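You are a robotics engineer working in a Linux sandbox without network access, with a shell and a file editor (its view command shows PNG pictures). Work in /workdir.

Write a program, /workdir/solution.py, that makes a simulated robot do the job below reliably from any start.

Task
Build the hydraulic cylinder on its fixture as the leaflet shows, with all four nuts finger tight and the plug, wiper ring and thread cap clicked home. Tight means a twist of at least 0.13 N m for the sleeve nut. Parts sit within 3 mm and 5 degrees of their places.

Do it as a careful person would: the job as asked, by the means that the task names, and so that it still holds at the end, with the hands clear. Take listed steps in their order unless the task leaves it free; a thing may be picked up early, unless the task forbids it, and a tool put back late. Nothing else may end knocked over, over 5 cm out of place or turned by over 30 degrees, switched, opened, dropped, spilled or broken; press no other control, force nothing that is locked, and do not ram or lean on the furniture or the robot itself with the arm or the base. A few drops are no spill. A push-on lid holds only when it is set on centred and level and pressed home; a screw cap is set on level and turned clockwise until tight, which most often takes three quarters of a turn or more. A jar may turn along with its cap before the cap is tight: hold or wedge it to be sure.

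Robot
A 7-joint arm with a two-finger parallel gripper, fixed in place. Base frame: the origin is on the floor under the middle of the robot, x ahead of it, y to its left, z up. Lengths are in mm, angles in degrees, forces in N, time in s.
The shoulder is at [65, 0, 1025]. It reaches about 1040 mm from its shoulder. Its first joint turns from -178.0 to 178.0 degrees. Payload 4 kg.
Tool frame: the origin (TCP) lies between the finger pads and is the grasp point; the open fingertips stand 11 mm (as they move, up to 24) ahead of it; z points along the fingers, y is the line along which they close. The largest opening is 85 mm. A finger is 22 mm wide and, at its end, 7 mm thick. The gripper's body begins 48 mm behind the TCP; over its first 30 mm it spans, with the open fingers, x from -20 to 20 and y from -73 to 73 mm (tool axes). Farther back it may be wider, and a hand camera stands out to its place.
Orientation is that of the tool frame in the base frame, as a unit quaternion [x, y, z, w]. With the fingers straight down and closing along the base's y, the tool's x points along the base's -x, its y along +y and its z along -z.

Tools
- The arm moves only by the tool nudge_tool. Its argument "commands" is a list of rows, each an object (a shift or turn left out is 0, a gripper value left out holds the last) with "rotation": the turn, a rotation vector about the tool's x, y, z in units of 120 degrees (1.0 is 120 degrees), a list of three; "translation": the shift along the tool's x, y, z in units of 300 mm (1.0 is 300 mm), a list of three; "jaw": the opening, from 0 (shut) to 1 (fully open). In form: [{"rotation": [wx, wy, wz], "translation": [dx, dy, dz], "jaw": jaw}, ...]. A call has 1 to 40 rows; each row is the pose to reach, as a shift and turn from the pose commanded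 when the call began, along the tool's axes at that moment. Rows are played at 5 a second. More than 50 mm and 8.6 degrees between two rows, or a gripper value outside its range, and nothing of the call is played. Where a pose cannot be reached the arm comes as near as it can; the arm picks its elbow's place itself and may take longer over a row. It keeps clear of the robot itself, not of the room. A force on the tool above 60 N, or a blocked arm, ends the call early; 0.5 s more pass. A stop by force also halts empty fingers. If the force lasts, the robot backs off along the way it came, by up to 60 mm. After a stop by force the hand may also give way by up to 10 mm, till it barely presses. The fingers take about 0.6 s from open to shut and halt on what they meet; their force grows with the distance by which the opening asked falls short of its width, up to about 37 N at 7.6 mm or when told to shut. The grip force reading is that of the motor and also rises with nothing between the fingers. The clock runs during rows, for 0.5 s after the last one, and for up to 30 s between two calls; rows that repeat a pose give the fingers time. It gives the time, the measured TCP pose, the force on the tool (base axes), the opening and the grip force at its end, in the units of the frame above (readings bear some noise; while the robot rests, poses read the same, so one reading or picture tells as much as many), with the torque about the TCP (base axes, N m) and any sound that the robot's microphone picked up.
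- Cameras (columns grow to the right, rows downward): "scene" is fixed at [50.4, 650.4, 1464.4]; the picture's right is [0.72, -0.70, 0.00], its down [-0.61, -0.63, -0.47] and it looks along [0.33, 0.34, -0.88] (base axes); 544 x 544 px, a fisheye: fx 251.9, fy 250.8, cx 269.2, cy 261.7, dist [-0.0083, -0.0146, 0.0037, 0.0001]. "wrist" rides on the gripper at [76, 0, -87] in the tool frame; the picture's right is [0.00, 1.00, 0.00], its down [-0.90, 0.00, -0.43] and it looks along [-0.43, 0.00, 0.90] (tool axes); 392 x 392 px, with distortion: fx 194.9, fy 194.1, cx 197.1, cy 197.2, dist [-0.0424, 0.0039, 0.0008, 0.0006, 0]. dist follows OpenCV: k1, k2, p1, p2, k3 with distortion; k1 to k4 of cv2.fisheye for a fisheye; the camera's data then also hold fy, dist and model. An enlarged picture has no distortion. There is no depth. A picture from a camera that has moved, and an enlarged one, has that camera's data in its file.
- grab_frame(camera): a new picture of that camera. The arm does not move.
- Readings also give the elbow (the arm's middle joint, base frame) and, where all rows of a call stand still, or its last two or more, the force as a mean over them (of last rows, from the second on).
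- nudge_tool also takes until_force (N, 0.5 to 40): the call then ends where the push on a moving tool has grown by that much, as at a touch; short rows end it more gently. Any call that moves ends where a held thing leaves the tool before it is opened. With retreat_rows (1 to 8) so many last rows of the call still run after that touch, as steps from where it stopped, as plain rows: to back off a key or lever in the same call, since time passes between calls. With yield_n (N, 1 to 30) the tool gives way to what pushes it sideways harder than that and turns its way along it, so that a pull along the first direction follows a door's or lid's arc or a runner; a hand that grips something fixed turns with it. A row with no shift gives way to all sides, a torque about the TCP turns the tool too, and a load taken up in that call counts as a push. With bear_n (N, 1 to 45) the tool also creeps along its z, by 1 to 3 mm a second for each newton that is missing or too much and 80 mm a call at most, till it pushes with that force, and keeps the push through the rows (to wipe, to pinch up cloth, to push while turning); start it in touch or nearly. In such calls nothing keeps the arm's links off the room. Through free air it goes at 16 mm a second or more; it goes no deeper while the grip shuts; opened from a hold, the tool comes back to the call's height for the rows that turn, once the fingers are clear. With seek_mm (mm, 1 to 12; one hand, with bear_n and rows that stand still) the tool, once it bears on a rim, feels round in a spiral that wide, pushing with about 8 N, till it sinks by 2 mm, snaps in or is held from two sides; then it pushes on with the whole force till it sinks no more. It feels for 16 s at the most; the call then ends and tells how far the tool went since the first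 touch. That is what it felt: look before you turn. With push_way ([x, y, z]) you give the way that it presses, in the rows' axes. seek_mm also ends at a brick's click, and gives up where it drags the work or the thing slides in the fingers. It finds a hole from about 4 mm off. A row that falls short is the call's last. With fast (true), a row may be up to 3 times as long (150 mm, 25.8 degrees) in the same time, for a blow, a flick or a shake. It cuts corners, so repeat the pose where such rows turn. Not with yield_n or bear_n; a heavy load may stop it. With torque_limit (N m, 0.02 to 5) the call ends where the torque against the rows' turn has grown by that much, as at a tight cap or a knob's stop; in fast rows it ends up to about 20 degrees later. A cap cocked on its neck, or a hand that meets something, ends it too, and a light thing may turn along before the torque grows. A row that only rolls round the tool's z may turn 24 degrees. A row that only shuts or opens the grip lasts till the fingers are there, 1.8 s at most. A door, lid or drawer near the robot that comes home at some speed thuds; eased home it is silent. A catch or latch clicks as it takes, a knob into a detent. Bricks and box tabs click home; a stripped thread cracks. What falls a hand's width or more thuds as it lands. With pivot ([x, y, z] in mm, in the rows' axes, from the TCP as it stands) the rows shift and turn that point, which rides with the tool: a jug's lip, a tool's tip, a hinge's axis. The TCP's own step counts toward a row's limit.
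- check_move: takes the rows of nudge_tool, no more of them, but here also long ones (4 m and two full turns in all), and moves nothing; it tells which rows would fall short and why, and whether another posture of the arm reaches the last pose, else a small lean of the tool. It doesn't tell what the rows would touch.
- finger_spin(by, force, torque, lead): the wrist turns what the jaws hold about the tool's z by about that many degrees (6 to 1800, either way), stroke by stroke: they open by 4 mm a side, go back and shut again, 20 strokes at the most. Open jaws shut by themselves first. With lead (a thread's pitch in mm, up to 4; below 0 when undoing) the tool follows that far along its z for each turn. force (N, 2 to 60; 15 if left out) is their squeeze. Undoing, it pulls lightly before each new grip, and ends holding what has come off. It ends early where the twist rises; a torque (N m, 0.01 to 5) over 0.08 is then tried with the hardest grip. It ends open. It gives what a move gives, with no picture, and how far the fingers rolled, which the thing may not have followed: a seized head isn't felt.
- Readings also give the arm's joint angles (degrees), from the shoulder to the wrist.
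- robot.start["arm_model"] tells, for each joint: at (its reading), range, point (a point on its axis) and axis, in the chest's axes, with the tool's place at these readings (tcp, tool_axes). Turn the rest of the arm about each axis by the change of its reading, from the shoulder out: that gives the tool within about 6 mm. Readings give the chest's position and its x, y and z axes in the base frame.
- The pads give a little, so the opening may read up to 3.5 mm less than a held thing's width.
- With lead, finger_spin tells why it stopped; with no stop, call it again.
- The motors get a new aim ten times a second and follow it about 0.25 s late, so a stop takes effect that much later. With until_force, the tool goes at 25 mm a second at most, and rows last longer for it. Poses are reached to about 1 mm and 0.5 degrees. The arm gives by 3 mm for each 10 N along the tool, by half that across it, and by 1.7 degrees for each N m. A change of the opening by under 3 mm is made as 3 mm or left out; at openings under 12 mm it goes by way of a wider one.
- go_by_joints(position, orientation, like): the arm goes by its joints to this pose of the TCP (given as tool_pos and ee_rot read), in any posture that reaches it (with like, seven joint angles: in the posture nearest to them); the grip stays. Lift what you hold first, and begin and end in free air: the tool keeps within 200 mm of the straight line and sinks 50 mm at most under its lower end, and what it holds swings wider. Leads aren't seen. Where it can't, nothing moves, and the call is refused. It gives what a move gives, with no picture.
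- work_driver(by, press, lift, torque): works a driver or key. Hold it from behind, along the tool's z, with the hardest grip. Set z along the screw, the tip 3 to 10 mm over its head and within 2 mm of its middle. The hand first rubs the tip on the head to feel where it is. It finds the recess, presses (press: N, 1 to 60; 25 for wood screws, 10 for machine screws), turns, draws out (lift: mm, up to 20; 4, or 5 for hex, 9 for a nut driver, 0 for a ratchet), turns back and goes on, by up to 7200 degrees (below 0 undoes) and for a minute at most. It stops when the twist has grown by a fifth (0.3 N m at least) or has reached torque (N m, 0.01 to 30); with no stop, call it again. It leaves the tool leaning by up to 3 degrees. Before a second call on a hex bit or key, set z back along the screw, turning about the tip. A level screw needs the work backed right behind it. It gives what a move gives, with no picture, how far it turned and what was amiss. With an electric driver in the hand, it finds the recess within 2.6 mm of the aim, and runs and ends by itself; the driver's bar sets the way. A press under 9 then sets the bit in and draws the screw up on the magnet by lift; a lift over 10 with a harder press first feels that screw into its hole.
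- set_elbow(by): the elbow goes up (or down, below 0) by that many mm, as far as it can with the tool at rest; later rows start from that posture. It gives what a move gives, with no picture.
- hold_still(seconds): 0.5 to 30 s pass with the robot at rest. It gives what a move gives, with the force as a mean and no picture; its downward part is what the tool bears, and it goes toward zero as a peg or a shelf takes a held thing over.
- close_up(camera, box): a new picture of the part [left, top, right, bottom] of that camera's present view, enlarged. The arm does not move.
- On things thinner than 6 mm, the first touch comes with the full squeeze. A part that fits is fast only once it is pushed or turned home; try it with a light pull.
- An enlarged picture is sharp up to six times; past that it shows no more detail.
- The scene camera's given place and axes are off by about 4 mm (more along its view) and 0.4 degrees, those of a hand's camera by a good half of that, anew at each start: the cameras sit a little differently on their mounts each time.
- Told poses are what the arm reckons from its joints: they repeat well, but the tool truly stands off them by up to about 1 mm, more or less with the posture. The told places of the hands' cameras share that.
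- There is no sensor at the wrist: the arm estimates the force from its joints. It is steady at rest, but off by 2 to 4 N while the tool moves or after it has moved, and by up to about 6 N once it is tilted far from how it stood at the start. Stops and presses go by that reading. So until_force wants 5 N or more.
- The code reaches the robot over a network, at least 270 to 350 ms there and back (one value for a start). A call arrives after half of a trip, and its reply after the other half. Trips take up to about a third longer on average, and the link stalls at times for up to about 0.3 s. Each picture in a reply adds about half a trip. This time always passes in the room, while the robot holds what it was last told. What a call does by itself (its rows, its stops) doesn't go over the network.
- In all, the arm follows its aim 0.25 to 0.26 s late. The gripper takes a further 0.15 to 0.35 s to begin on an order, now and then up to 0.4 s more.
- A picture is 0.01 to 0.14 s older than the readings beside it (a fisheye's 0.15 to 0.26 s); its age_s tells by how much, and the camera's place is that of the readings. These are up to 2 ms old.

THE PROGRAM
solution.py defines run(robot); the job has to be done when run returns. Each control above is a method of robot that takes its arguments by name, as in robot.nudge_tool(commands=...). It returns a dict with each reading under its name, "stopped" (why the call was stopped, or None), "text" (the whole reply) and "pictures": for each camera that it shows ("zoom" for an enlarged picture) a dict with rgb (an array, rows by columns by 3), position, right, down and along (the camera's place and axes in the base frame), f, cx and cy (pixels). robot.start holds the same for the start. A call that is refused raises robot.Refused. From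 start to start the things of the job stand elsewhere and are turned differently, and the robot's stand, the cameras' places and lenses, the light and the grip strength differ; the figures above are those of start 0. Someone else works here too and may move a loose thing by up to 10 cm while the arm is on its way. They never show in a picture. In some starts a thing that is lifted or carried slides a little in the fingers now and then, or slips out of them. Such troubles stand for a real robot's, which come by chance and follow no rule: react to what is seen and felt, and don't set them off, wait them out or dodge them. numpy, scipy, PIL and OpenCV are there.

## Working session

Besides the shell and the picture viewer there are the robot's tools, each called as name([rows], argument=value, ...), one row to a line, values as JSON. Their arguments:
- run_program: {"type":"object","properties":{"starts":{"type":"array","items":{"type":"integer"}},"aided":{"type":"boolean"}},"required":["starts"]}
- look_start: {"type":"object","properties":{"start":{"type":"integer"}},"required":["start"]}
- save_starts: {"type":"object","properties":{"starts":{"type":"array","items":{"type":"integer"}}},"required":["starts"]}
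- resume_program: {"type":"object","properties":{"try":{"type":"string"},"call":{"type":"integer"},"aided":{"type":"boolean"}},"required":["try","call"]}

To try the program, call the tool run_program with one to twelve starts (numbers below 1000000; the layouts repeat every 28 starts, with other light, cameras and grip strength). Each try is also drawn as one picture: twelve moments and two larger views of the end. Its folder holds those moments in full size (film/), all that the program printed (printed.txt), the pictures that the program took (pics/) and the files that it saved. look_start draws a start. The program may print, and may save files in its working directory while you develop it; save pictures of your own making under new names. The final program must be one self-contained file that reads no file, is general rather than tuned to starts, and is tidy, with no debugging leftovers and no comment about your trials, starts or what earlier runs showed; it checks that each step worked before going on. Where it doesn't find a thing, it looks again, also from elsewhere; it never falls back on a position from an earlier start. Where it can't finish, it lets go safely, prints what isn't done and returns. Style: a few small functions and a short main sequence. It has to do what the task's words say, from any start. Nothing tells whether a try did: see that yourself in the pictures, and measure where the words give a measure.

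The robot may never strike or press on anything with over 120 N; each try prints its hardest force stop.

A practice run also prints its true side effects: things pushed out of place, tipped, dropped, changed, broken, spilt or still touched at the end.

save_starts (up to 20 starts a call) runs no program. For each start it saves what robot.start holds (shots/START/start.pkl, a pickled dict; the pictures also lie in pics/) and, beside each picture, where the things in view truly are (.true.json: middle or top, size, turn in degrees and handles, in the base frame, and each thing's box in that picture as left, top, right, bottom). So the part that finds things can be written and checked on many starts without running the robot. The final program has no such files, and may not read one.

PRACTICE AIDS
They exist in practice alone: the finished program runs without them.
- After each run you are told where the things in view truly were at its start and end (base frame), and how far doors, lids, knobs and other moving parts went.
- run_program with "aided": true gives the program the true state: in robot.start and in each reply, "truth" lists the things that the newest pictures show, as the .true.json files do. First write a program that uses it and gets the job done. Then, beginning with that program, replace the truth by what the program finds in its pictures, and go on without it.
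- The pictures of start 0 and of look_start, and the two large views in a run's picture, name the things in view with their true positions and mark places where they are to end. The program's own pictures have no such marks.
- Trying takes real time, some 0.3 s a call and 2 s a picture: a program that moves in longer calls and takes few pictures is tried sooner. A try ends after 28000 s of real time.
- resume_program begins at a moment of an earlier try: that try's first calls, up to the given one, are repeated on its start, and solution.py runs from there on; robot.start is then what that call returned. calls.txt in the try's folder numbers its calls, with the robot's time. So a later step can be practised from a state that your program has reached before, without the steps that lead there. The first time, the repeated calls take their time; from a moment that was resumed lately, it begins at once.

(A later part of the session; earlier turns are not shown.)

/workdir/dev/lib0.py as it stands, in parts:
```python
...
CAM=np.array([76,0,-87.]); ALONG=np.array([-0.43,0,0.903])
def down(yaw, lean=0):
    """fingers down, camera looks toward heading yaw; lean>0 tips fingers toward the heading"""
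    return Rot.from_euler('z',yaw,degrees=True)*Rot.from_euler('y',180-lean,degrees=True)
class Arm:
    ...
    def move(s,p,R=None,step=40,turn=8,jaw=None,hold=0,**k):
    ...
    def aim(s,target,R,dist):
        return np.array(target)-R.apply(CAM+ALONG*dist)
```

View /workdir/runs/004_start0/pics/001_zoom.png

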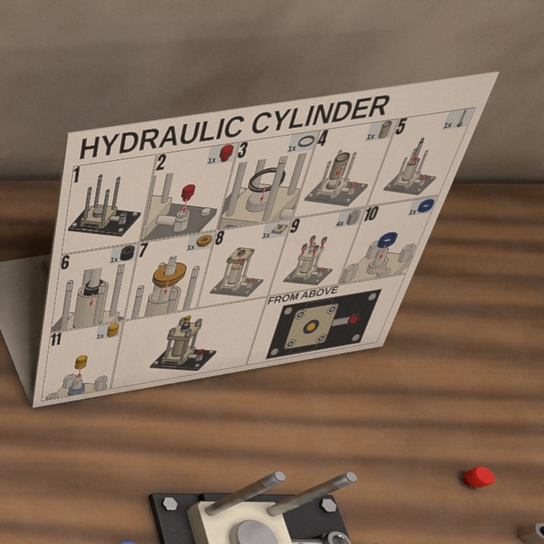

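View /workdir/runs/004_start0/pics/002_zoom.png

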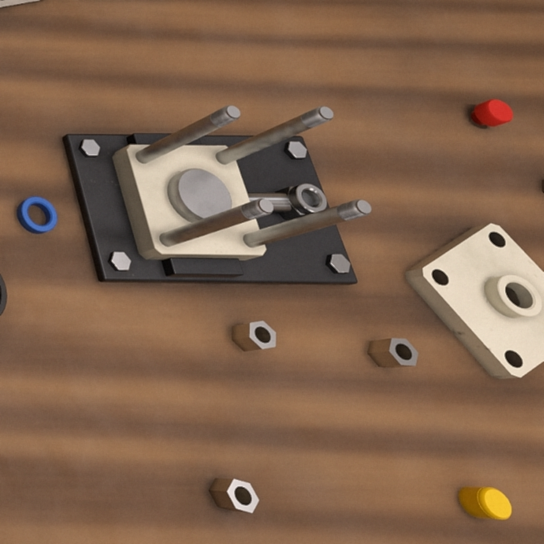

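View /workdir/runs/004_start0/pics/004_wrist.png

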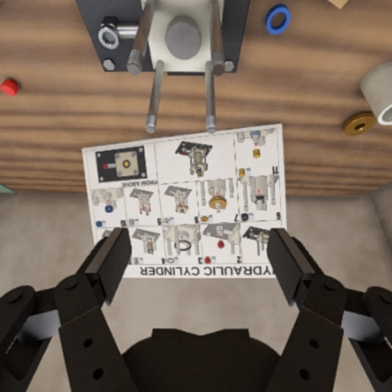

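View /workdir/runs/004_start0/film.png

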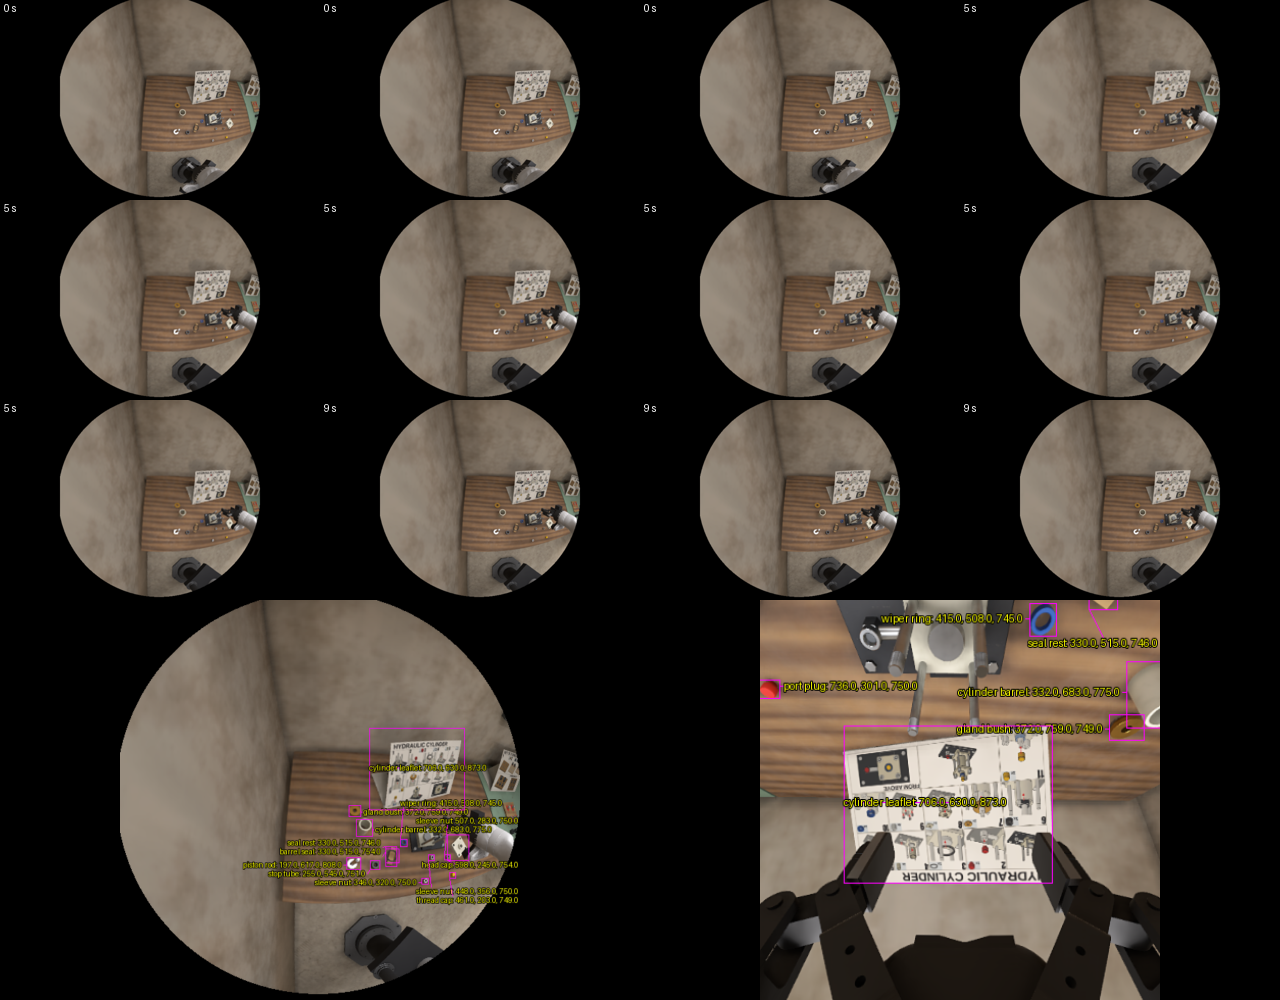

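```bash
cd /workdir; cat > dev/e2.py <<'E'
def zoom(robot,a,target,half,name):
    o=a.last
    R=Rot.from_quat(o['ee_rot']); v=R.inv().apply(np.array(target)-np.array(o['tool_pos']))-CAM
    z=v@ALONG; u=197+195*v[1]/z; w=197+195*(v@np.array([-0.903,0,-0.43]))/z
    h=max(half*195/z,30)
    o=robot.close_up(camera='wrist',box=[int(u-h),int(w-h),int(u+h),int(w+h)])
    pickle.dump(o['pictures']['zoom'],open(name+'.pkl','wb'))
    return o
def run(robot):
    a=Arm(robot)
    print([t for t in robot.start['truth']] if isinstance(robot.start['truth'],list) else robot.start['truth'])
    T={}
    for t in robot.start['truth']:
        T.setdefault(t['name'],t)
    R=down(56,35)
    a.move([540,460,1000],R,jaw=85)
    o=robot.grab_frame(camera='wrist'); print(o['truth'])
    L=np.array([706,630,873.])
    e1=np.array([np.cos(np.radians(-34)),np.sin(np.radians(-34)),0])
    for i,(x,y) in enumerate([(x,y) for y in (50,110,170) for x in (70,150,230)]):
        o=robot.close_up(camera='wrist',box=[x,y,x+90,y+90]); pickle.dump(o['pictures']['zoom'],open(f'leaf{i}.pkl','wb'))
    for n,t in T.items():
        c=np.array(t['centre']); yaw=np.degrees(np.arctan2(c[1],c[0]-65))
        if n=='seal rest': continue
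        for tag,lean,d in (('top',-25.4,260),('side',25,300)):
            R=down(yaw,lean); p=a.aim(c,R,d)
            if p[2]<930: p=a.aim(c,R,d+(930-p[2])/np.cos(np.radians(lean+25.4)))
            a.move(p,R)
            zoom(robot,a,c,max(t['size'])*0.65,n.replace(' ','_')+'_'+tag)
    c=np.array([528,420,790]); yaw=42
    for tag,lean,d in (('top',-25.4,300),('side',25,350),('mid',0,300)):
        R=down(yaw,lean); p=a.aim(c,R,d); a.move(p,R); zoom(robot,a,c,100,'fix_'+tag)
E
cat dev/lib0.py dev/e2.py > solution.py
```

```text
(no output)
```

run_program(starts=[0], aided=true)

```text
start 0: the program crashed; ended at 48 s after 33 calls; force stops 0; side effects: none; picture: runs/005_start0/film.png
truly, at the start (base frame, mm): barrel seal middle [330.0, 515.0, 754.0], turned -65.0 degrees; cylinder barrel middle [332.0, 683.0, 775.0], turned 36.0 degrees; piston rod middle [197.0, 617.0, 808.0], turned 124.0 degrees; stop tube middle [255.0, 545.0, 751.0], turned 169.0 degrees; gland bush middle [372.0, 759.0, 749.0], turned 56.0 degrees; head cap middle [598.0, 245.0, 754.0], turned -108.0 degrees; sleeve nut middle [448.0, 356.0, 750.0], turned 174.0 degrees; sleeve nut middle [507.0, 283.0, 750.0], turned 103.0 degrees; sleeve nut middle [718.0, 238.0, 750.0], turned -11.0 degrees; sleeve nut middle [346.0, 320.0, 750.0], turned 151.0 degrees; wiper ring middle [415.0, 508.0, 745.0], turned -113.0 degrees; port plug middle [736.0, 301.0, 750.0], turned 11.0 degrees; thread cap middle [461.0, 203.0, 749.0], turned 43.0 degrees; seal rest middle [330.0, 515.0, 746.0], turned -65.0 degrees
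truly, at the end (base frame, mm): barrel seal middle [330.0, 515.0, 754.0], turned -65.0 degrees; cylinder barrel middle [332.0, 683.0, 775.0], turned 36.0 degrees; piston rod middle [197.0, 617.0, 808.0], turned 124.0 degrees; stop tube middle [255.0, 545.0, 751.0], turned 169.0 degrees; gland bush middle [372.0, 759.0, 749.0], turned 56.0 degrees; head cap middle [598.0, 245.0, 754.0], turned -108.0 degrees; sleeve nut middle [448.0, 356.0, 750.0], turned 174.0 degrees; sleeve nut middle [507.0, 283.0, 750.0], turned 103.0 degrees; sleeve nut middle [718.0, 238.0, 750.0], turned -11.0 degrees; sleeve nut middle [346.0, 320.0, 750.0], turned 151.0 degrees; wiper ring middle [415.0, 508.0, 745.0], turned -113.0 degrees; port plug middle [736.0, 301.0, 750.0], turned 11.0 degrees; thread cap middle [461.0, 203.0, 749.0], turned 43.0 degrees
9.  930. ] F [0.0, -0.7, -0.8] T [0.23, 0.18, 0.11] gap 85.1 gf 0.0 stop None j [2.9, 30.6, -71.3, 136.4, 102.3, 30.3, 86.0]
move t 20.9 pos [353.1, 610.7, 951.2] cmd [343.3 711.9 930. ] F [0.1, -1.0, -0.1] T [0.18, 0.02, 0.08] gap 85.1 gf 0.0 stop None j [62.1, 71.1, -73.5, 8.8, 72.6, 109.4, 175.8]
move t 24.6 pos [291.0, 466.0, 886.6] cmd [281.5 553.8 930. ] F [0.2, -0.4, -1.3] T [0.16, 0.17, 0.02] gap 85.1 gf 0.0 stop None j [15.0, 63.3, -80.8, 133.0, 127.9, 65.5, 80.8]
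move t 27.4 pos [210.3, 550.9, 930.5] cmd [203.5 647.4 956.9] F [1.7, -1.2, -1.7] T [0.16, 0.26, 0.06] gap 85.1 gf 0.0 stop None j [51.5, 63.0, -76.5, 61.3, 62.1, 98.2, 144.5]
move t 30.4 pos [179.5, 420.4, 872.2] cmd [170.7 494.  952.3] F [-0.3, -1.5, 0.5] T [0.14, 0.09, -0.01] gap 85.1 gf 0.0 stop None j [29.9, 64.2, -85.8, 145.0, 121.0, 81.5, 72.6]
move t 33.1 pos [278.2, 497.1, 889.2] cmd [265.2 574.3 930. ] F [-1.2, -0.4, -1.1] T [-0.01, -0.26, 0.17] gap 85.1 gf 0.0 stop None j [39.0, 66.4, -78.5, 69.1, 62.2, 95.3, 142.3]
move t 35.9 pos [224.4, 358.8, 837.7] cmd [199.8 386.6 930. ] F [0.2, 0.7, -1.2] T [-0.02, 0.17, 0.1] gap 85.1 gf 0.1 stop None j [17.9, 64.4, -86.0, 145.2, 112.9, 74.4, 77.2]
move t 40.0 pos [365.2, 632.1, 884.9] cmd [383.6 787.8 930. ] F [-0.8, 0.1, 1.5] T [0.05, -0.09, 0.04] gap 85.1 gf 0.0 stop None j [61.6, 75.7, -66.1, 10.5, 66.3, 101.9, 174.9]
move t 44.2 pos [293.1, 462.1, 805.6] cmd [308.2 601.2 930. ] F [-0.5, -0.3, -0.9] T [0.15, 0.08, -0.05] gap 85.1 gf 0.0 stop None j [18.5, 76.6, -70.3, 135.8, 145.9, 74.1, 75.8]
move t 48.0 pos [606.2, 123.6, 750.3] cmd [626.2 258.  930. ] F [-6.0, 1.5, 9.8] T [-0.08, -0.38, -0.15] gap 82.9 gf 0.1 stop None j [-19.0, 78.3, -69.4, 66.4, 54.7, 78.4, 167.1]
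Traceback (most recent call last):
  File "solution.py", line 72, in run
    zoom(robot,a,c,max(t['size'])*0.65,n.replace(' ','_')+'_'+tag)
    ~~~~^^^^^^^^^^^^^^^^^^^^^^^^^^^^^^^^^^^^^^^^^^^^^^^^^^^^^^^^^^
  File "solution.py", line 49, in zoom
    o=robot.close_up(camera='wrist',box=[int(u-h),int(w-h),int(u+h),int(w+h)])
Refused: 408 is not a number from 0 to 392
```

```bash
cd /workdir; cut -c1-400 runs/005_start0/printed.txt | head -20; ls runs/005_start0; cat > dev/mont.py <<'E'
import sys,pickle,numpy as np,cv2,glob
from PIL import Image
def mont(files,out,cols=3,size=None,rot=False,labels=True):
    ims=[]
    for f in files:
        im=pickle.load(open(f,'rb'))['rgb'] if f.endswith('pkl') else np.array(Image.open(f).convert('RGB'))
        im=np.ascontiguousarray(im[::-1,::-1] if rot else im)
        if size: im=cv2.resize(im,(size,size),interpolation=cv2.INTER_CUBIC if size>im.shape[0] else cv2.INTER_AREA)
        if labels: cv2.putText(im,f.split('/')[-1][:-4],(3,14),0,0.5,(255,255,0),1)
        ims.append(im)
    while len(ims)%cols: ims.append(np.zeros_like(ims[0]))
    Image.fromarray(np.vstack([np.hstack(ims[i:i+cols]) for i in range(0,len(ims),cols)])).save(out)
if __name__=='__main__':
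    mont(sys.argv[5:],sys.argv[1],int(sys.argv[2]),int(sys.argv[3]),sys.argv[4]=='r')
E
python3 dev/mont.py v/leaf.png 3 500 r $(ls -r runs/005_start0/leaf*.pkl)
```

```text
[{'name': 'barrel seal', 'centre': [330.0, 515.0, 754.0], 'size': [49.0, 49.0, 5.0], 'yaw': -65.0, 'tilt': 0, 'foot_top_z': [752.0, 757.0]}, {'name': 'cylinder barrel', 'centre': [332.0, 683.0, 775.0], 'size': [49.0, 49.0, 70.0], 'yaw': 36.0, 'tilt': 0, 'foot_top_z': [740.0, 810.0]}, {'name': 'piston rod', 'centre': [197.0, 617.0, 808.0], 'size': [39.0, 39.0, 136.0], 'yaw': 124.0, 'tilt': 0, 'foot
move t 4.1 pos [538.7, 460.1, 1000.5] cmd [ 540.  460. 1000.] F [-0.5, 0.0, -2.2] T [0.15, -0.04, 0.06] gap 85.1 gf 0.3 stop None j [16.0, 35.6, -39.4, 84.7, 26.4, 33.4, 175.4]
[{'name': 'barrel seal', 'centre': [330.0, 515.0, 754.0], 'size': [49.0, 49.0, 5.0], 'yaw': -65.0, 'tilt': 0, 'foot_top_z': [752.0, 757.0]}, {'name': 'cylinder barrel', 'centre': [332.0, 683.0, 775.0], 'size': [49.0, 49.0, 70.0], 'yaw': 36.0, 'tilt': 0, 'foot_top_z': [740.0, 810.0]}, {'name': 'piston rod', 'centre': [197.0, 617.0, 808.0], 'size': [39.0, 39.0, 136.0], 'yaw': 124.0, 'tilt': 0, 'foot
move t 12.6 pos [375.2, 528.1, 941.5] cmd [344.2 542.6 930. ] F [-0.4, 0.5, 0.7] T [-0.05, 0.07, 0.13] gap 85.1 gf 0.1 stop None j [55.1, 70.3, -54.8, 13.3, 50.9, 117.1, 174.9]
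move t 16.6 pos [284.4, 358.5, 907.7] cmd [254.9 369.  930. ] F [0.0, -0.7, -0.8] T [0.23, 0.18, 0.11] gap 85.1 gf 0.0 stop None j [2.9, 30.6, -71.3, 136.4, 102.3, 30.3, 86.0]
move t 20.9 pos [353.1, 610.7, 951.2] cmd [343.3 711.9 930. ] F [0.1, -1.0, -0.1] T [0.18, 0.02, 0.08] gap 85.1 gf 0.0 stop None j [62.1, 71.1, -73.5, 8.8, 72.6, 109.4, 175.8]
move t 24.6 pos [291.0, 466.0, 886.6] cmd [281.5 553.8 930. ] F [0.2, -0.4, -1.3] T [0.16, 0.17, 0.02] gap 85.1 gf 0.0 stop None j [15.0, 63.3, -80.8, 133.0, 127.9, 65.5, 80.8]
move t 27.4 pos [210.3, 550.9, 930.5] cmd [203.5 647.4 956.9] F [1.7, -1.2, -1.7] T [0.16, 0.26, 0.06] gap 85.1 gf 0.0 stop None j [51.5, 63.0, -76.5, 61.3, 62.1, 98.2, 144.5]
move t 30.4 pos [179.5, 420.4, 872.2] cmd [170.7 494.  952.3] F [-0.3, -1.5, 0.5] T [0.14, 0.09, -0.01] gap 85.1 gf 0.0 stop None j [29.9, 64.2, -85.8, 145.0, 121.0, 81.5, 72.6]
move t 33.1 pos [278.2, 497.1, 889.2] cmd [265.2 574.3 930. ] F [-1.2, -0.4, -1.1] T [-0.01, -0.26, 0.17] gap 85.1 gf 0.0 stop None j [39.0, 66.4, -78.5, 69.1, 62.2, 95.3, 142.3]
move t 35.9 pos [224.4, 358.8, 837.7] cmd [199.8 386.6 930. ] F [0.2, 0.7, -1.2] T [-0.02, 0.17, 0.1] gap 85.1 gf 0.1 stop None j [17.9, 64.4, -86.0, 145.2, 112.9, 74.4, 77.2]
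move t 40.0 pos [365.2, 632.1, 884.9] cmd [383.6 787.8 930. ] F [-0.8, 0.1, 1.5] T [0.05, -0.09, 0.04] gap 85.1 gf 0.0 stop None j [61.6, 75.7, -66.1, 10.5, 66.3, 101.9, 174.9]
move t 44.2 pos [293.1, 462.1, 805.6] cmd [308.2 601.2 930. ] F [-0.5, -0.3, -0.9] T [0.15, 0.08, -0.05] gap 85.1 gf 0.0 stop None j [18.5, 76.6, -70.3, 135.8, 145.9, 74.1, 75.8]
move t 48.0 pos [606.2, 123.6, 750.3] cmd [626.2 258.  930. ] F [-6.0, 1.5, 9.8] T [-0.08, -0.38, -0.15] gap 82.9 gf 0.1 stop None j [-19.0, 78.3, -69.4, 66.4, 54.7, 78.4, 167.1]
Traceback (most recent call last):
  File "solution.py", line 72, in run
barrel_seal_side.pkl
barrel_seal_top.pkl
calls.txt
cylinder_barrel_side.pkl
cylinder_barrel_top.pkl
film
film.png
gland_bush_side.pkl
gland_bush_top.pkl
leaf0.pkl
leaf1.pkl
leaf2.pkl
leaf3.pkl
leaf4.pkl
leaf5.pkl
leaf6.pkl
leaf7.pkl
leaf8.pkl
pics
piston_rod_side.pkl
piston_rod_top.pkl
printed.txt
solution.py
stop_tube_side.pkl
stop_tube_top.pkl
```

View /workdir/v/leaf.png

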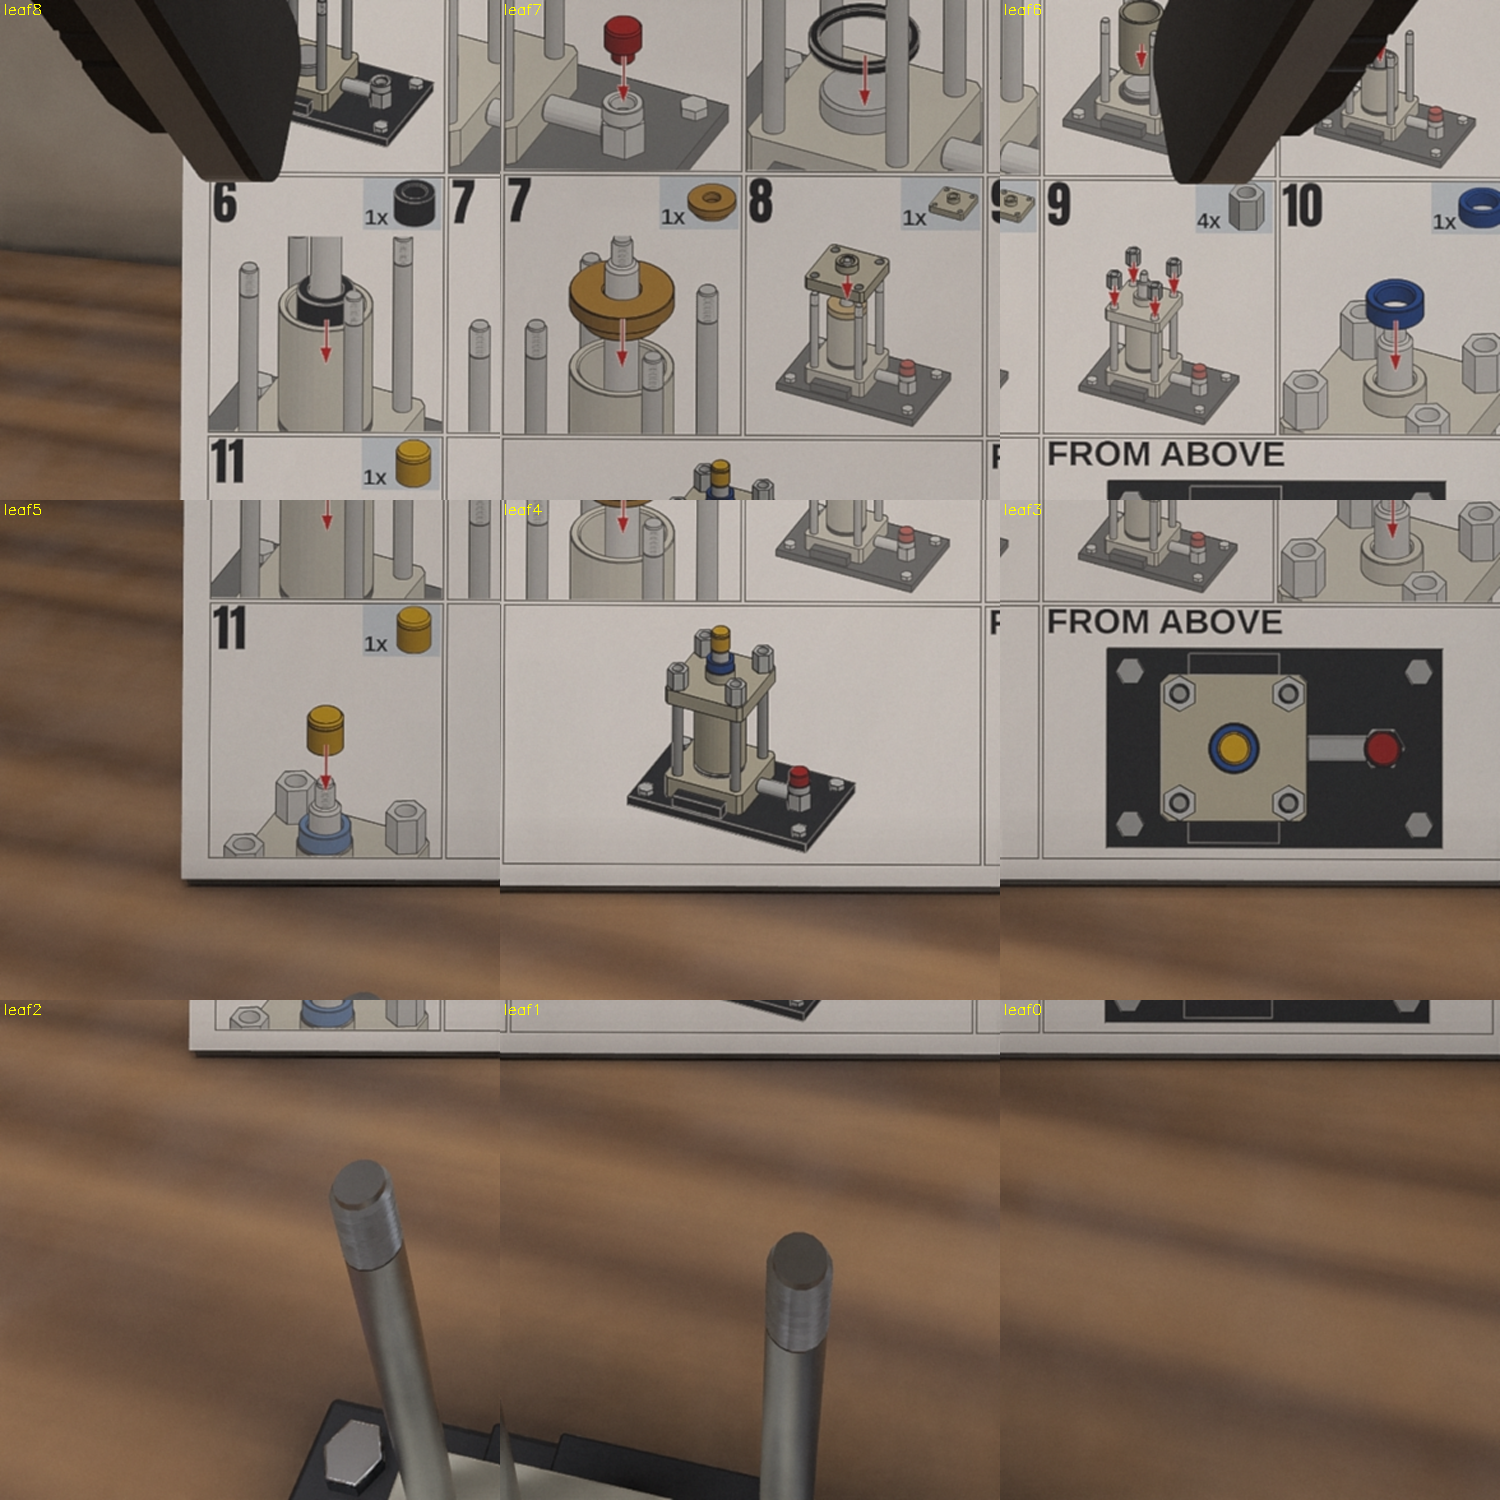

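```bash
cd /workdir; cat > dev/lib1.py <<'E'
import numpy as np, cv2, pickle, time
from scipy.spatial.transform import Rotation as Rot
from scipy.optimize import least_squares

CAM=np.array([76,0,-87.]); ALONG=np.array([-0.43,0,0.903]); DOWN=np.array([-0.903,0,-0.43])
def heading(p): return np.degrees(np.arctan2(p[1],p[0]-60))
def wrap(a,m=360): return (a+m/2)%m-m/2
def pointing(yaw, lean=0):
    """fingers down, camera on the side yaw; lean>0 tips the fingertips toward yaw"""
    return Rot.from_euler('z',yaw,degrees=True)*Rot.from_euler('y',-lean,degrees=True)*Rot.from_euler('x',180,degrees=True)
class Arm:
    def __init__(s,robot,model=None):
        s.r=robot; s.last=robot.start; s.m=model or robot.start['arm_model']
        s.sync()
    def fk(s,q):
        m=s.m; p=np.array(m['tcp']); R=Rot.from_matrix(np.array(m['tool_axes']).T)
        for i in range(6,-1,-1):
            T=Rot.from_rotvec(np.array(m['axis'][i])*np.radians(q[i]-m['at'][i])); c=np.array(m['point'][i])
            p=c+T.apply(p-c); R=T*R
        return p+np.array(s.last['chest position']),R
    def ik(s,p,R):
        h=heading(p); x=R.apply([1,0,0]); 
        q0=np.array([h,50,0,60,0,70,np.clip(wrap(np.degrees(np.arctan2(x[1],x[0]))-h),-160,160)])
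        def f(q):
            a,B=s.fk(q); return np.r_[a-p,(B*R.inv()).as_rotvec()*300,q[2]*0.02,q[4]*0.005]
        lim=np.array(s.m['range']); lim=lim+[3,-3]
        r=least_squares(f,q0,bounds=(lim[:,0],lim[:,1]))
        return r.x,np.linalg.norm(r.fun[:6])
    def note(s,o,tag=''):
        s.last=o
        R=Rot.from_quat(o['ee_rot'])
        extra=[l for l in o['text'].split('\n') if l.split(':')[0] not in ('clock','tool_pos','ee_rot','wrist_force','ft_torque','finger_gap','grasp_force','joint angles','elbow','chest position','chest axes',"joints allow a turn about the tool's z of")]
        print(tag,'t',o['clock'],'pos',o['tool_pos'],'err',(np.array(o['tool_pos'])-s.p).round(1),(R*s.R.inv()).as_rotvec(degrees=True).round(1),'F',o['wrist_force'],'T',o['ft_torque'],'gap',o['finger_gap'],'gf',o['grasp_force'],'stop',o['stopped'], 'j',np.round(o.get('joint angles')).astype(int).tolist(),extra or '')
        return o
    def rows(s,poses,jaw=None):
        rows=[]
        for p,R in poses:
            row={'translation':list(s.R.inv().apply(p-s.p)/300),'rotation':list((s.R.inv()*R).as_rotvec(degrees=True)/120)}
            if jaw is not None: row['jaw']=jaw/85
            rows.append(row)
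        return rows
    def move(s,p,R=None,step=40,turn=8,jaw=None,hold=0,tag='move',**k):
        p=np.array(p,float); R=s.R if R is None else R
        rv=(s.R.inv()*R).as_rotvec()
        n=int(max(1,np.ceil(np.linalg.norm(p-s.p)/step),np.ceil(np.degrees(np.linalg.norm(rv))/turn)))
        poses=[(s.p+(p-s.p)*i/n,s.R*Rot.from_rotvec(rv*i/n)) for i in range(1,n+1)]+[(p,R)]*hold
        while poses:
            o=s.r.nudge_tool(commands=s.rows(poses[:40],jaw),**k)
            s.p,s.R=poses[:40][-1]; poses=poses[40:]
            s.note(o,tag)
            if o['stopped'] or np.linalg.norm(s.p-o['tool_pos'])>8:
                s.sync(); break
        return o
    def sync(s):
        s.p=np.array(s.last['tool_pos'],float); s.R=Rot.from_quat(s.last['ee_rot'])
    def joints(s,p,R):
        q,e=s.ik(p,R)
        if e>2: print('no ik',p,e,q.round()); return None
        try: o=s.r.go_by_joints(position=list(map(float,p)),orientation=list(R.as_quat()),like=list(q))
        except s.r.Refused as x: print('refused',x); return None
        s.p=np.array(p,float); s.R=R
        return s.note(o,'joints')
    def aim(s,target,R,dist):
        return np.array(target)-R.apply(CAM+ALONG*dist)
    def zoom(s,target,half,name=None):
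        o=s.last
        R=Rot.from_quat(o['ee_rot']); v=R.inv().apply(np.array(target)-np.array(o['tool_pos']))-CAM
        z=v@ALONG; u=197+195*v[1]/z; w=197+195*(v@DOWN)/z
        h=min(max(half*195/z,31),190); u=np.clip(u,h,392-h); w=np.clip(w,h,392-h)
        o=s.r.close_up(camera='wrist',box=[int(u-h),int(w-h),int(u+h),int(w+h)])
        if name: pickle.dump(o['pictures']['zoom'],open(name+'.pkl','wb'))
        return o['pictures']['zoom']
    def scene(s,target,half,name=None):
        c=s.r.start['pictures']['scene'] if not hasattr(s,'sc') else s.sc
        v=np.array(target)-c['position']; x,y,z=v@c['right'],v@c['down'],v@c['along']
        th=np.arctan2(np.hypot(x,y),z); th*=1-0.0083*th**2-0.0146*th**4+0.0037*th**6
        u=c['cx']+c['f']*th*x/np.hypot(x,y); w=c['cy']+c['f']*th*y/np.hypot(x,y)
        h=max(half*c['f']/np.linalg.norm(v),22); u=np.clip(u,h,544-h); w=np.clip(w,h,544-h)
        o=s.r.close_up(camera='scene',box=[int(u-h),int(w-h),int(u+h),int(w+h)])
        if name: pickle.dump(o['pictures']['zoom'],open(name+'.pkl','wb'))
        return o['pictures']['zoom']
E
cat > dev/e3.py <<'E'
def run(robot):
    t0=time.time()
    a=Arm(robot)
    T={}
    for t in robot.start['truth']:
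        T.setdefault(t['name'],t)
    a.joints([350,350,1050],pointing(45))
    a.scene(a.p+[0,0,80],160,'grip0')
    a.joints([350,350,1050],pointing(135))
    a.scene(a.p+[0,0,80],160,'grip1')
    a.joints([350,350,1050],pointing(45))
    for n,t in T.items():
        c=np.array(t['centre']); yaw=heading(c)
        if n=='seal rest': continue
        for tag,dy,lean,d in (('top',0,25.4,270),('side',90,-20,330)):
            R=pointing(yaw+dy,lean); p=a.aim(c,R,d)
            if p[2]<930: p=a.aim(c,R,d+(930-p[2])/np.cos(np.radians(lean-25.4)))
            if a.joints(p,R): a.zoom(c,max(t['size'])*0.75,n.replace(' ','_')+'_'+tag)
    print(time.time()-t0)
E
cat dev/lib1.py dev/e3.py > solution.py
```

```text
(no output)
```

run_program(starts=[2], aided=true)

```text
start 2: the program ran to its end; ended at 96 s after 39 calls; force stops 0; side effects: none; picture: runs/006_start2/film.png
truly, at the start (base frame, mm): barrel seal middle [224.0, 595.0, 754.0], turned -41.0 degrees; cylinder barrel middle [227.0, 389.0, 775.0], turned -119.0 degrees; piston rod middle [46.0, 696.0, 808.0], turned -25.0 degrees; stop tube middle [378.0, 582.0, 751.0], turned 92.0 degrees; gland bush middle [297.0, 646.0, 749.0], turned -123.0 degrees; head cap middle [448.0, 312.0, 754.0], turned -104.0 degrees; sleeve nut middle [442.0, 574.0, 750.0], turned 48.0 degrees; sleeve nut middle [455.0, 185.0, 750.0], turned 172.0 degrees; sleeve nut middle [287.0, 324.0, 750.0], turned 94.0 degrees; sleeve nut middle [467.0, 483.0, 750.0], turned -29.0 degrees; wiper ring middle [518.0, 193.0, 745.0], turned 52.0 degrees; port plug middle [520.0, 449.0, 750.0], turned -17.0 degrees; thread cap middle [529.0, 390.0, 749.0], turned -17.0 degrees; seal rest middle [224.0, 595.0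, 746.0], turned -41.0 degrees
truly, at the end (base frame, mm): barrel seal middle [224.0, 595.0, 754.0], turned -41.0 degrees; cylinder barrel middle [227.0, 389.0, 775.0], turned -119.0 degrees; piston rod middle [46.0, 696.0, 808.0], turned -25.0 degrees; stop tube middle [378.0, 582.0, 751.0], turned 92.0 degrees; gland bush middle [297.0, 646.0, 749.0], turned -123.0 degrees; head cap middle [448.0, 312.0, 754.0], turned -104.0 degrees; sleeve nut middle [442.0, 574.0, 750.0], turned 48.0 degrees; sleeve nut middle [455.0, 185.0, 750.0], turned 172.0 degrees; sleeve nut middle [287.0, 324.0, 750.0], turned 94.0 degrees; sleeve nut middle [467.0, 483.0, 750.0], turned -29.0 degrees; wiper ring middle [518.0, 193.0, 745.0], turned 52.0 degrees; port plug middle [520.0, 449.0, 750.0], turned -17.0 degrees; thread cap middle [529.0, 390.0, 749.0], turned -17.0 degrees; cylinder leaflet middle [513.0, 688.0, 873.0], turned -43.0 degrees; seal rest middle [224.0, 595.0, 746.0], turned -41.0 degrees
p 85.1 gf 0.0 stop None j [91, 35, 0, 78, -1, 42, 1] 
no ik [-88.06145513 693.30336153 983.72661861] 30.650605658450125 [114.  70. 102.   5. -79. 111.  81.]
joints t 44.9 pos [363.3, 554.7, 930.3] err [ 0.2 -0.1  0.3] [0.3 0.3 0.3] F [0.0, -1.1, -0.9] T [0.13, -0.04, 0.04] gap 85.1 gf 0.1 stop None j [61, 34, 0, 88, -1, 32, 1] 
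joints t 50.2 pos [257.4, 647.8, 930.0] err [-0.  -0.1  0. ] [ 0.2 -0.  -0. ] F [-1.3, -1.6, 1.1] T [0.28, -0.17, -0.05] gap 85.1 gf 0.0 stop None j [81, 70, -1, 10, 20, 106, 74] 
joints t 55.5 pos [286.1, 616.7, 929.9] err [-0.2 -0.2 -0.1] [-0.3 -0.   0. ] F [-1.8, 0.4, 0.1] T [-0.01, -0.23, -0.09] gap 85.1 gf 0.0 stop None j [70, 36, 0, 83, 0, 36, 0] 
no ik [166.0892322  694.02763463 929.99489842] 15.234569361624958 [ 93.  74.  91.   5. -69. 109.  79.]
joints t 58.8 pos [423.6, 292.5, 930.3] err [-0.2 -0.1  0.3] [0.3 0.1 0.1] F [-0.9, 0.1, 1.2] T [-0.05, -0.04, -0.06] gap 85.1 gf 0.0 stop None j [38, 15, 0, 120, -1, 20, 2] 
joints t 63.3 pos [364.0, 416.7, 930.0] err [ 0.2 -0.   0. ] [-0.2 -0.2  0. ] F [-2.0, 0.0, 0.7] T [0.05, -0.4, -0.01] gap 85.1 gf 0.1 stop None j [64, 39, -1, 75, 19, 76, 58] 
joints t 67.8 pos [424.9, 548.4, 929.5] err [ 0.1  0.2 -0.5] [-0.   0.1 -0.1] F [-0.2, -0.7, 0.1] T [0.05, -0.19, 0.0] gap 85.1 gf 0.1 stop None j [56, 37, 0, 82, 0, 36, 0] 
no ik [326.75967442 650.69303897 929.99586584] 15.900574923424548 [ 79.  74.  92.   5. -70. 109.  79.]
joints t 71.3 pos [488.9, 180.6, 930.1] err [-0.5 -0.4  0.1] [-0.1 -0.1  0.1] F [-2.0, 0.2, 2.1] T [-0.08, -0.05, -0.04] gap 85.1 gf 0.0 stop None j [23, 15, 1, 120, -1, 20, 2] 
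joints t 75.7 pos [461.8, 325.2, 930.0] err [-0.5 -0.   0. ] [ 0.1 -0.1  0.1] F [-0.8, 0.8, -0.4] T [-0.2, -0.25, -0.07] gap 85.1 gf 0.0 stop None j [49, 40, -2, 74, 19, 76, 57] 
joints t 80.3 pos [497.4, 427.5, 929.6] err [-0.4  0.2 -0.4] [ 0.1 -0.   0.1] F [-1.2, -1.3, -1.6] T [0.28, -0.39, -0.02] gap 85.1 gf 0.1 stop None j [44, 31, 0, 93, 0, 31, 0] 
joints t 85.5 pos [423.0, 547.7, 930.2] err [-0.3 -0.4  0.2] [ 0.  -0.   0.1] F [-1.3, 0.0, 1.0] T [0.09, -0.24, -0.1] gap 85.1 gf 0.1 stop None j [65, 62, -2, 28, 20, 97, 70] 
joints t 90.6 pos [504.9, 370.3, 930.3] err [-0.3  0.1  0.3] [ 0.1  0.1 -0. ] F [-0.9, -1.1, -0.5] T [0.18, 0.0, 0.0] gap 85.1 gf 0.1 stop None j [40, 28, 0, 99, -1, 28, 1] 
joints t 95.6 pos [439.8, 497.2, 930.2] err [-0.  -0.   0.2] [ 0.2 -0.2 -0.2] F [-1.4, -2.0, -0.2] T [0.16, -0.23, 0.09] gap 85.1 gf 0.1 stop None j [61, 55, -1, 43, 19, 90, 66] 
48.41541123390198
```

```bash
cd /workdir; python3 dev/mont.py v/parts.png 4 392 n runs/006_start2/*_top.pkl runs/006_start2/*_side.pkl; python3 dev/mont.py v/grip.png 2 700 n runs/006_start2/grip*.pkl
```

```text
(no output)
```

View /workdir/v/parts.png

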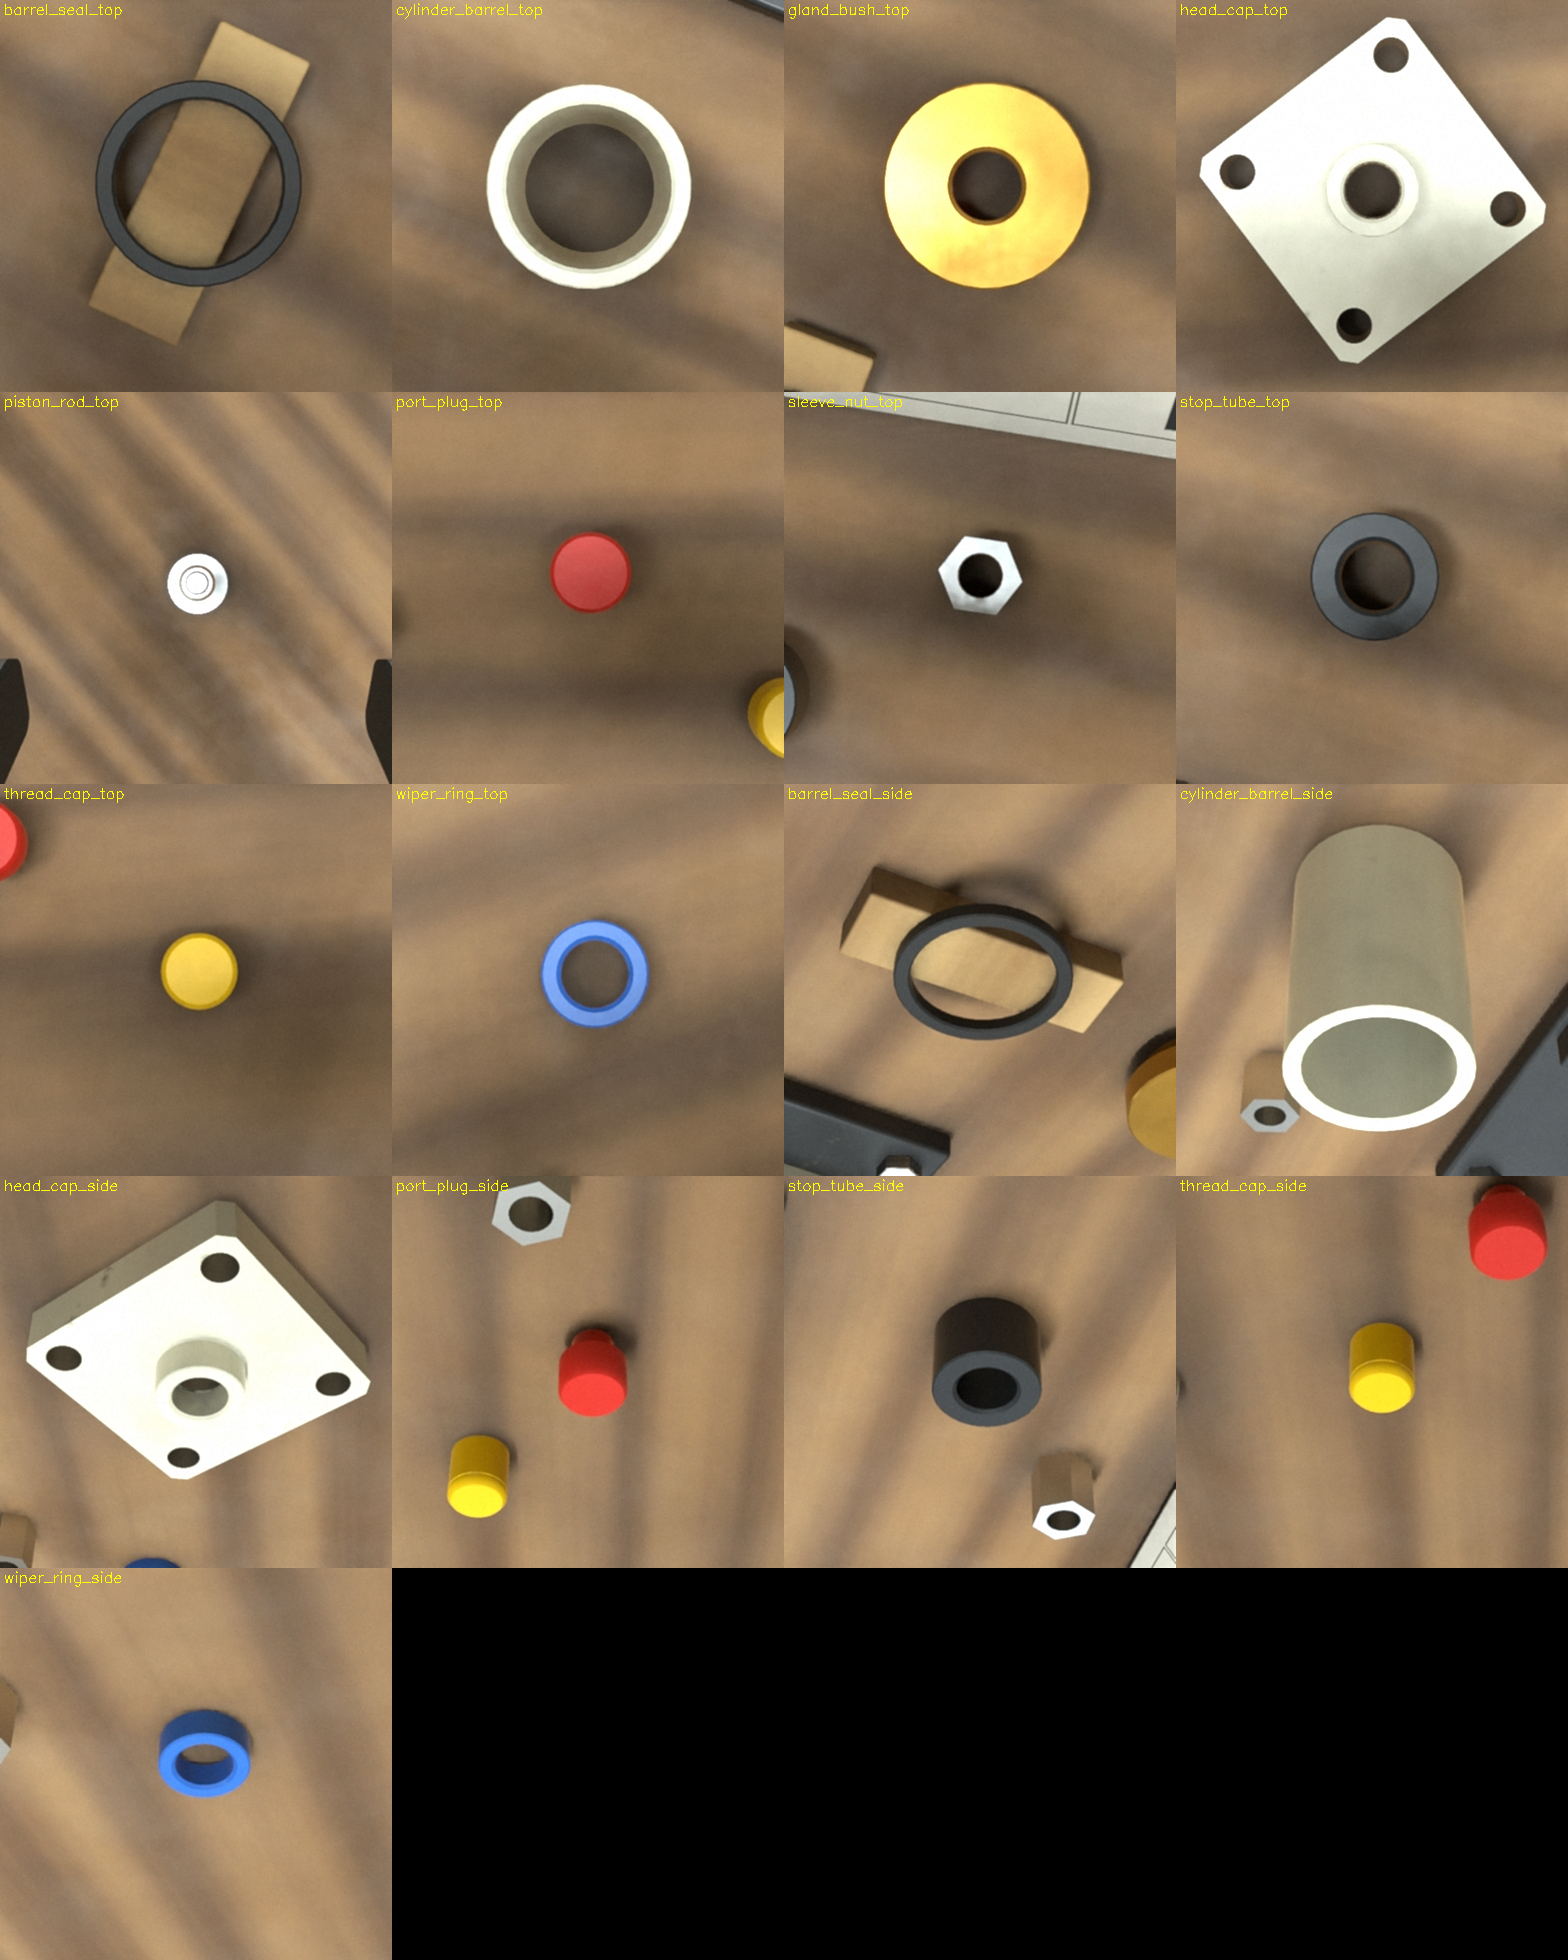

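View /workdir/v/grip.png

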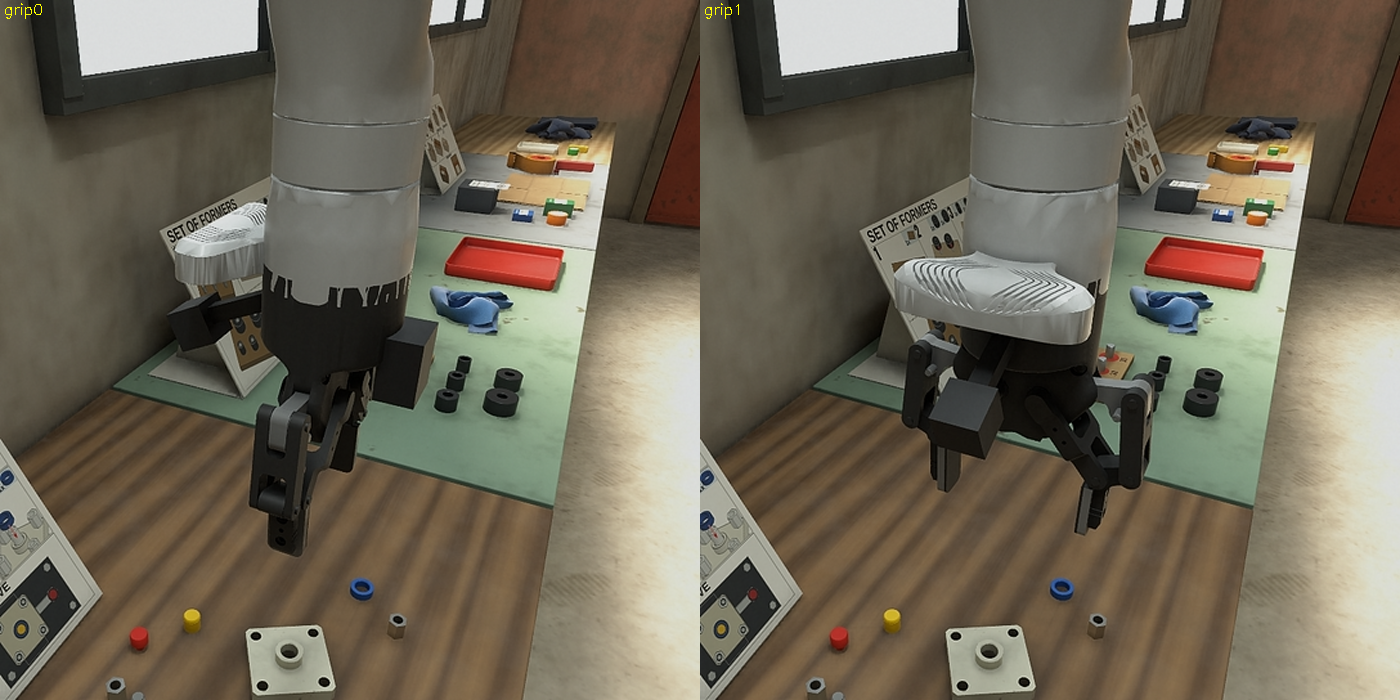

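```bash
cd /workdir; cat > dev/e4.py <<'E'
def run(robot):
    a=Arm(robot)
    c=np.array([345,468,800.]); h=heading(c)
    a.joints([350,350,1050],pointing(45))
    k=0
    for dy,lean,d in ((0,25.4,260),(0,0,230),(90,0,230),(-90,0,230),(160,0,230),(-160,0,230),(90,-30,300),(-90,-30,300),(150,-30,300),(45,0,230),(-45,0,230)):
        R=pointing(h+dy,lean); p=a.aim(c,R,d)
        if p[2]<915: p=a.aim(c,R,d+(915-p[2])/np.cos(np.radians(lean-25.4)))
        if a.joints(p,R):
            a.zoom(c,105,f'fix{k:02d}'); a.zoom(c+[0,0,75],50,f'tip{k:02d}'); pickle.dump(a.last,open(f'read{k:02d}.pk','wb'))
        k+=1
    a.joints([350,350,1050],pointing(45))
    for g in (85,49,17,0):
        a.move(a.p,jaw=g,hold=5)
        o=robot.grab_frame(camera='wrist'); pickle.dump(o['pictures']['wrist'],open(f'jaw{g:02d}.pkl','wb'))
        a.zoom(a.p,55,f'jawz{g:02d}')
    a.scene(c,90,'fixscene')
E
cat dev/lib1.py dev/e4.py > solution.py
```

```text
(no output)
```

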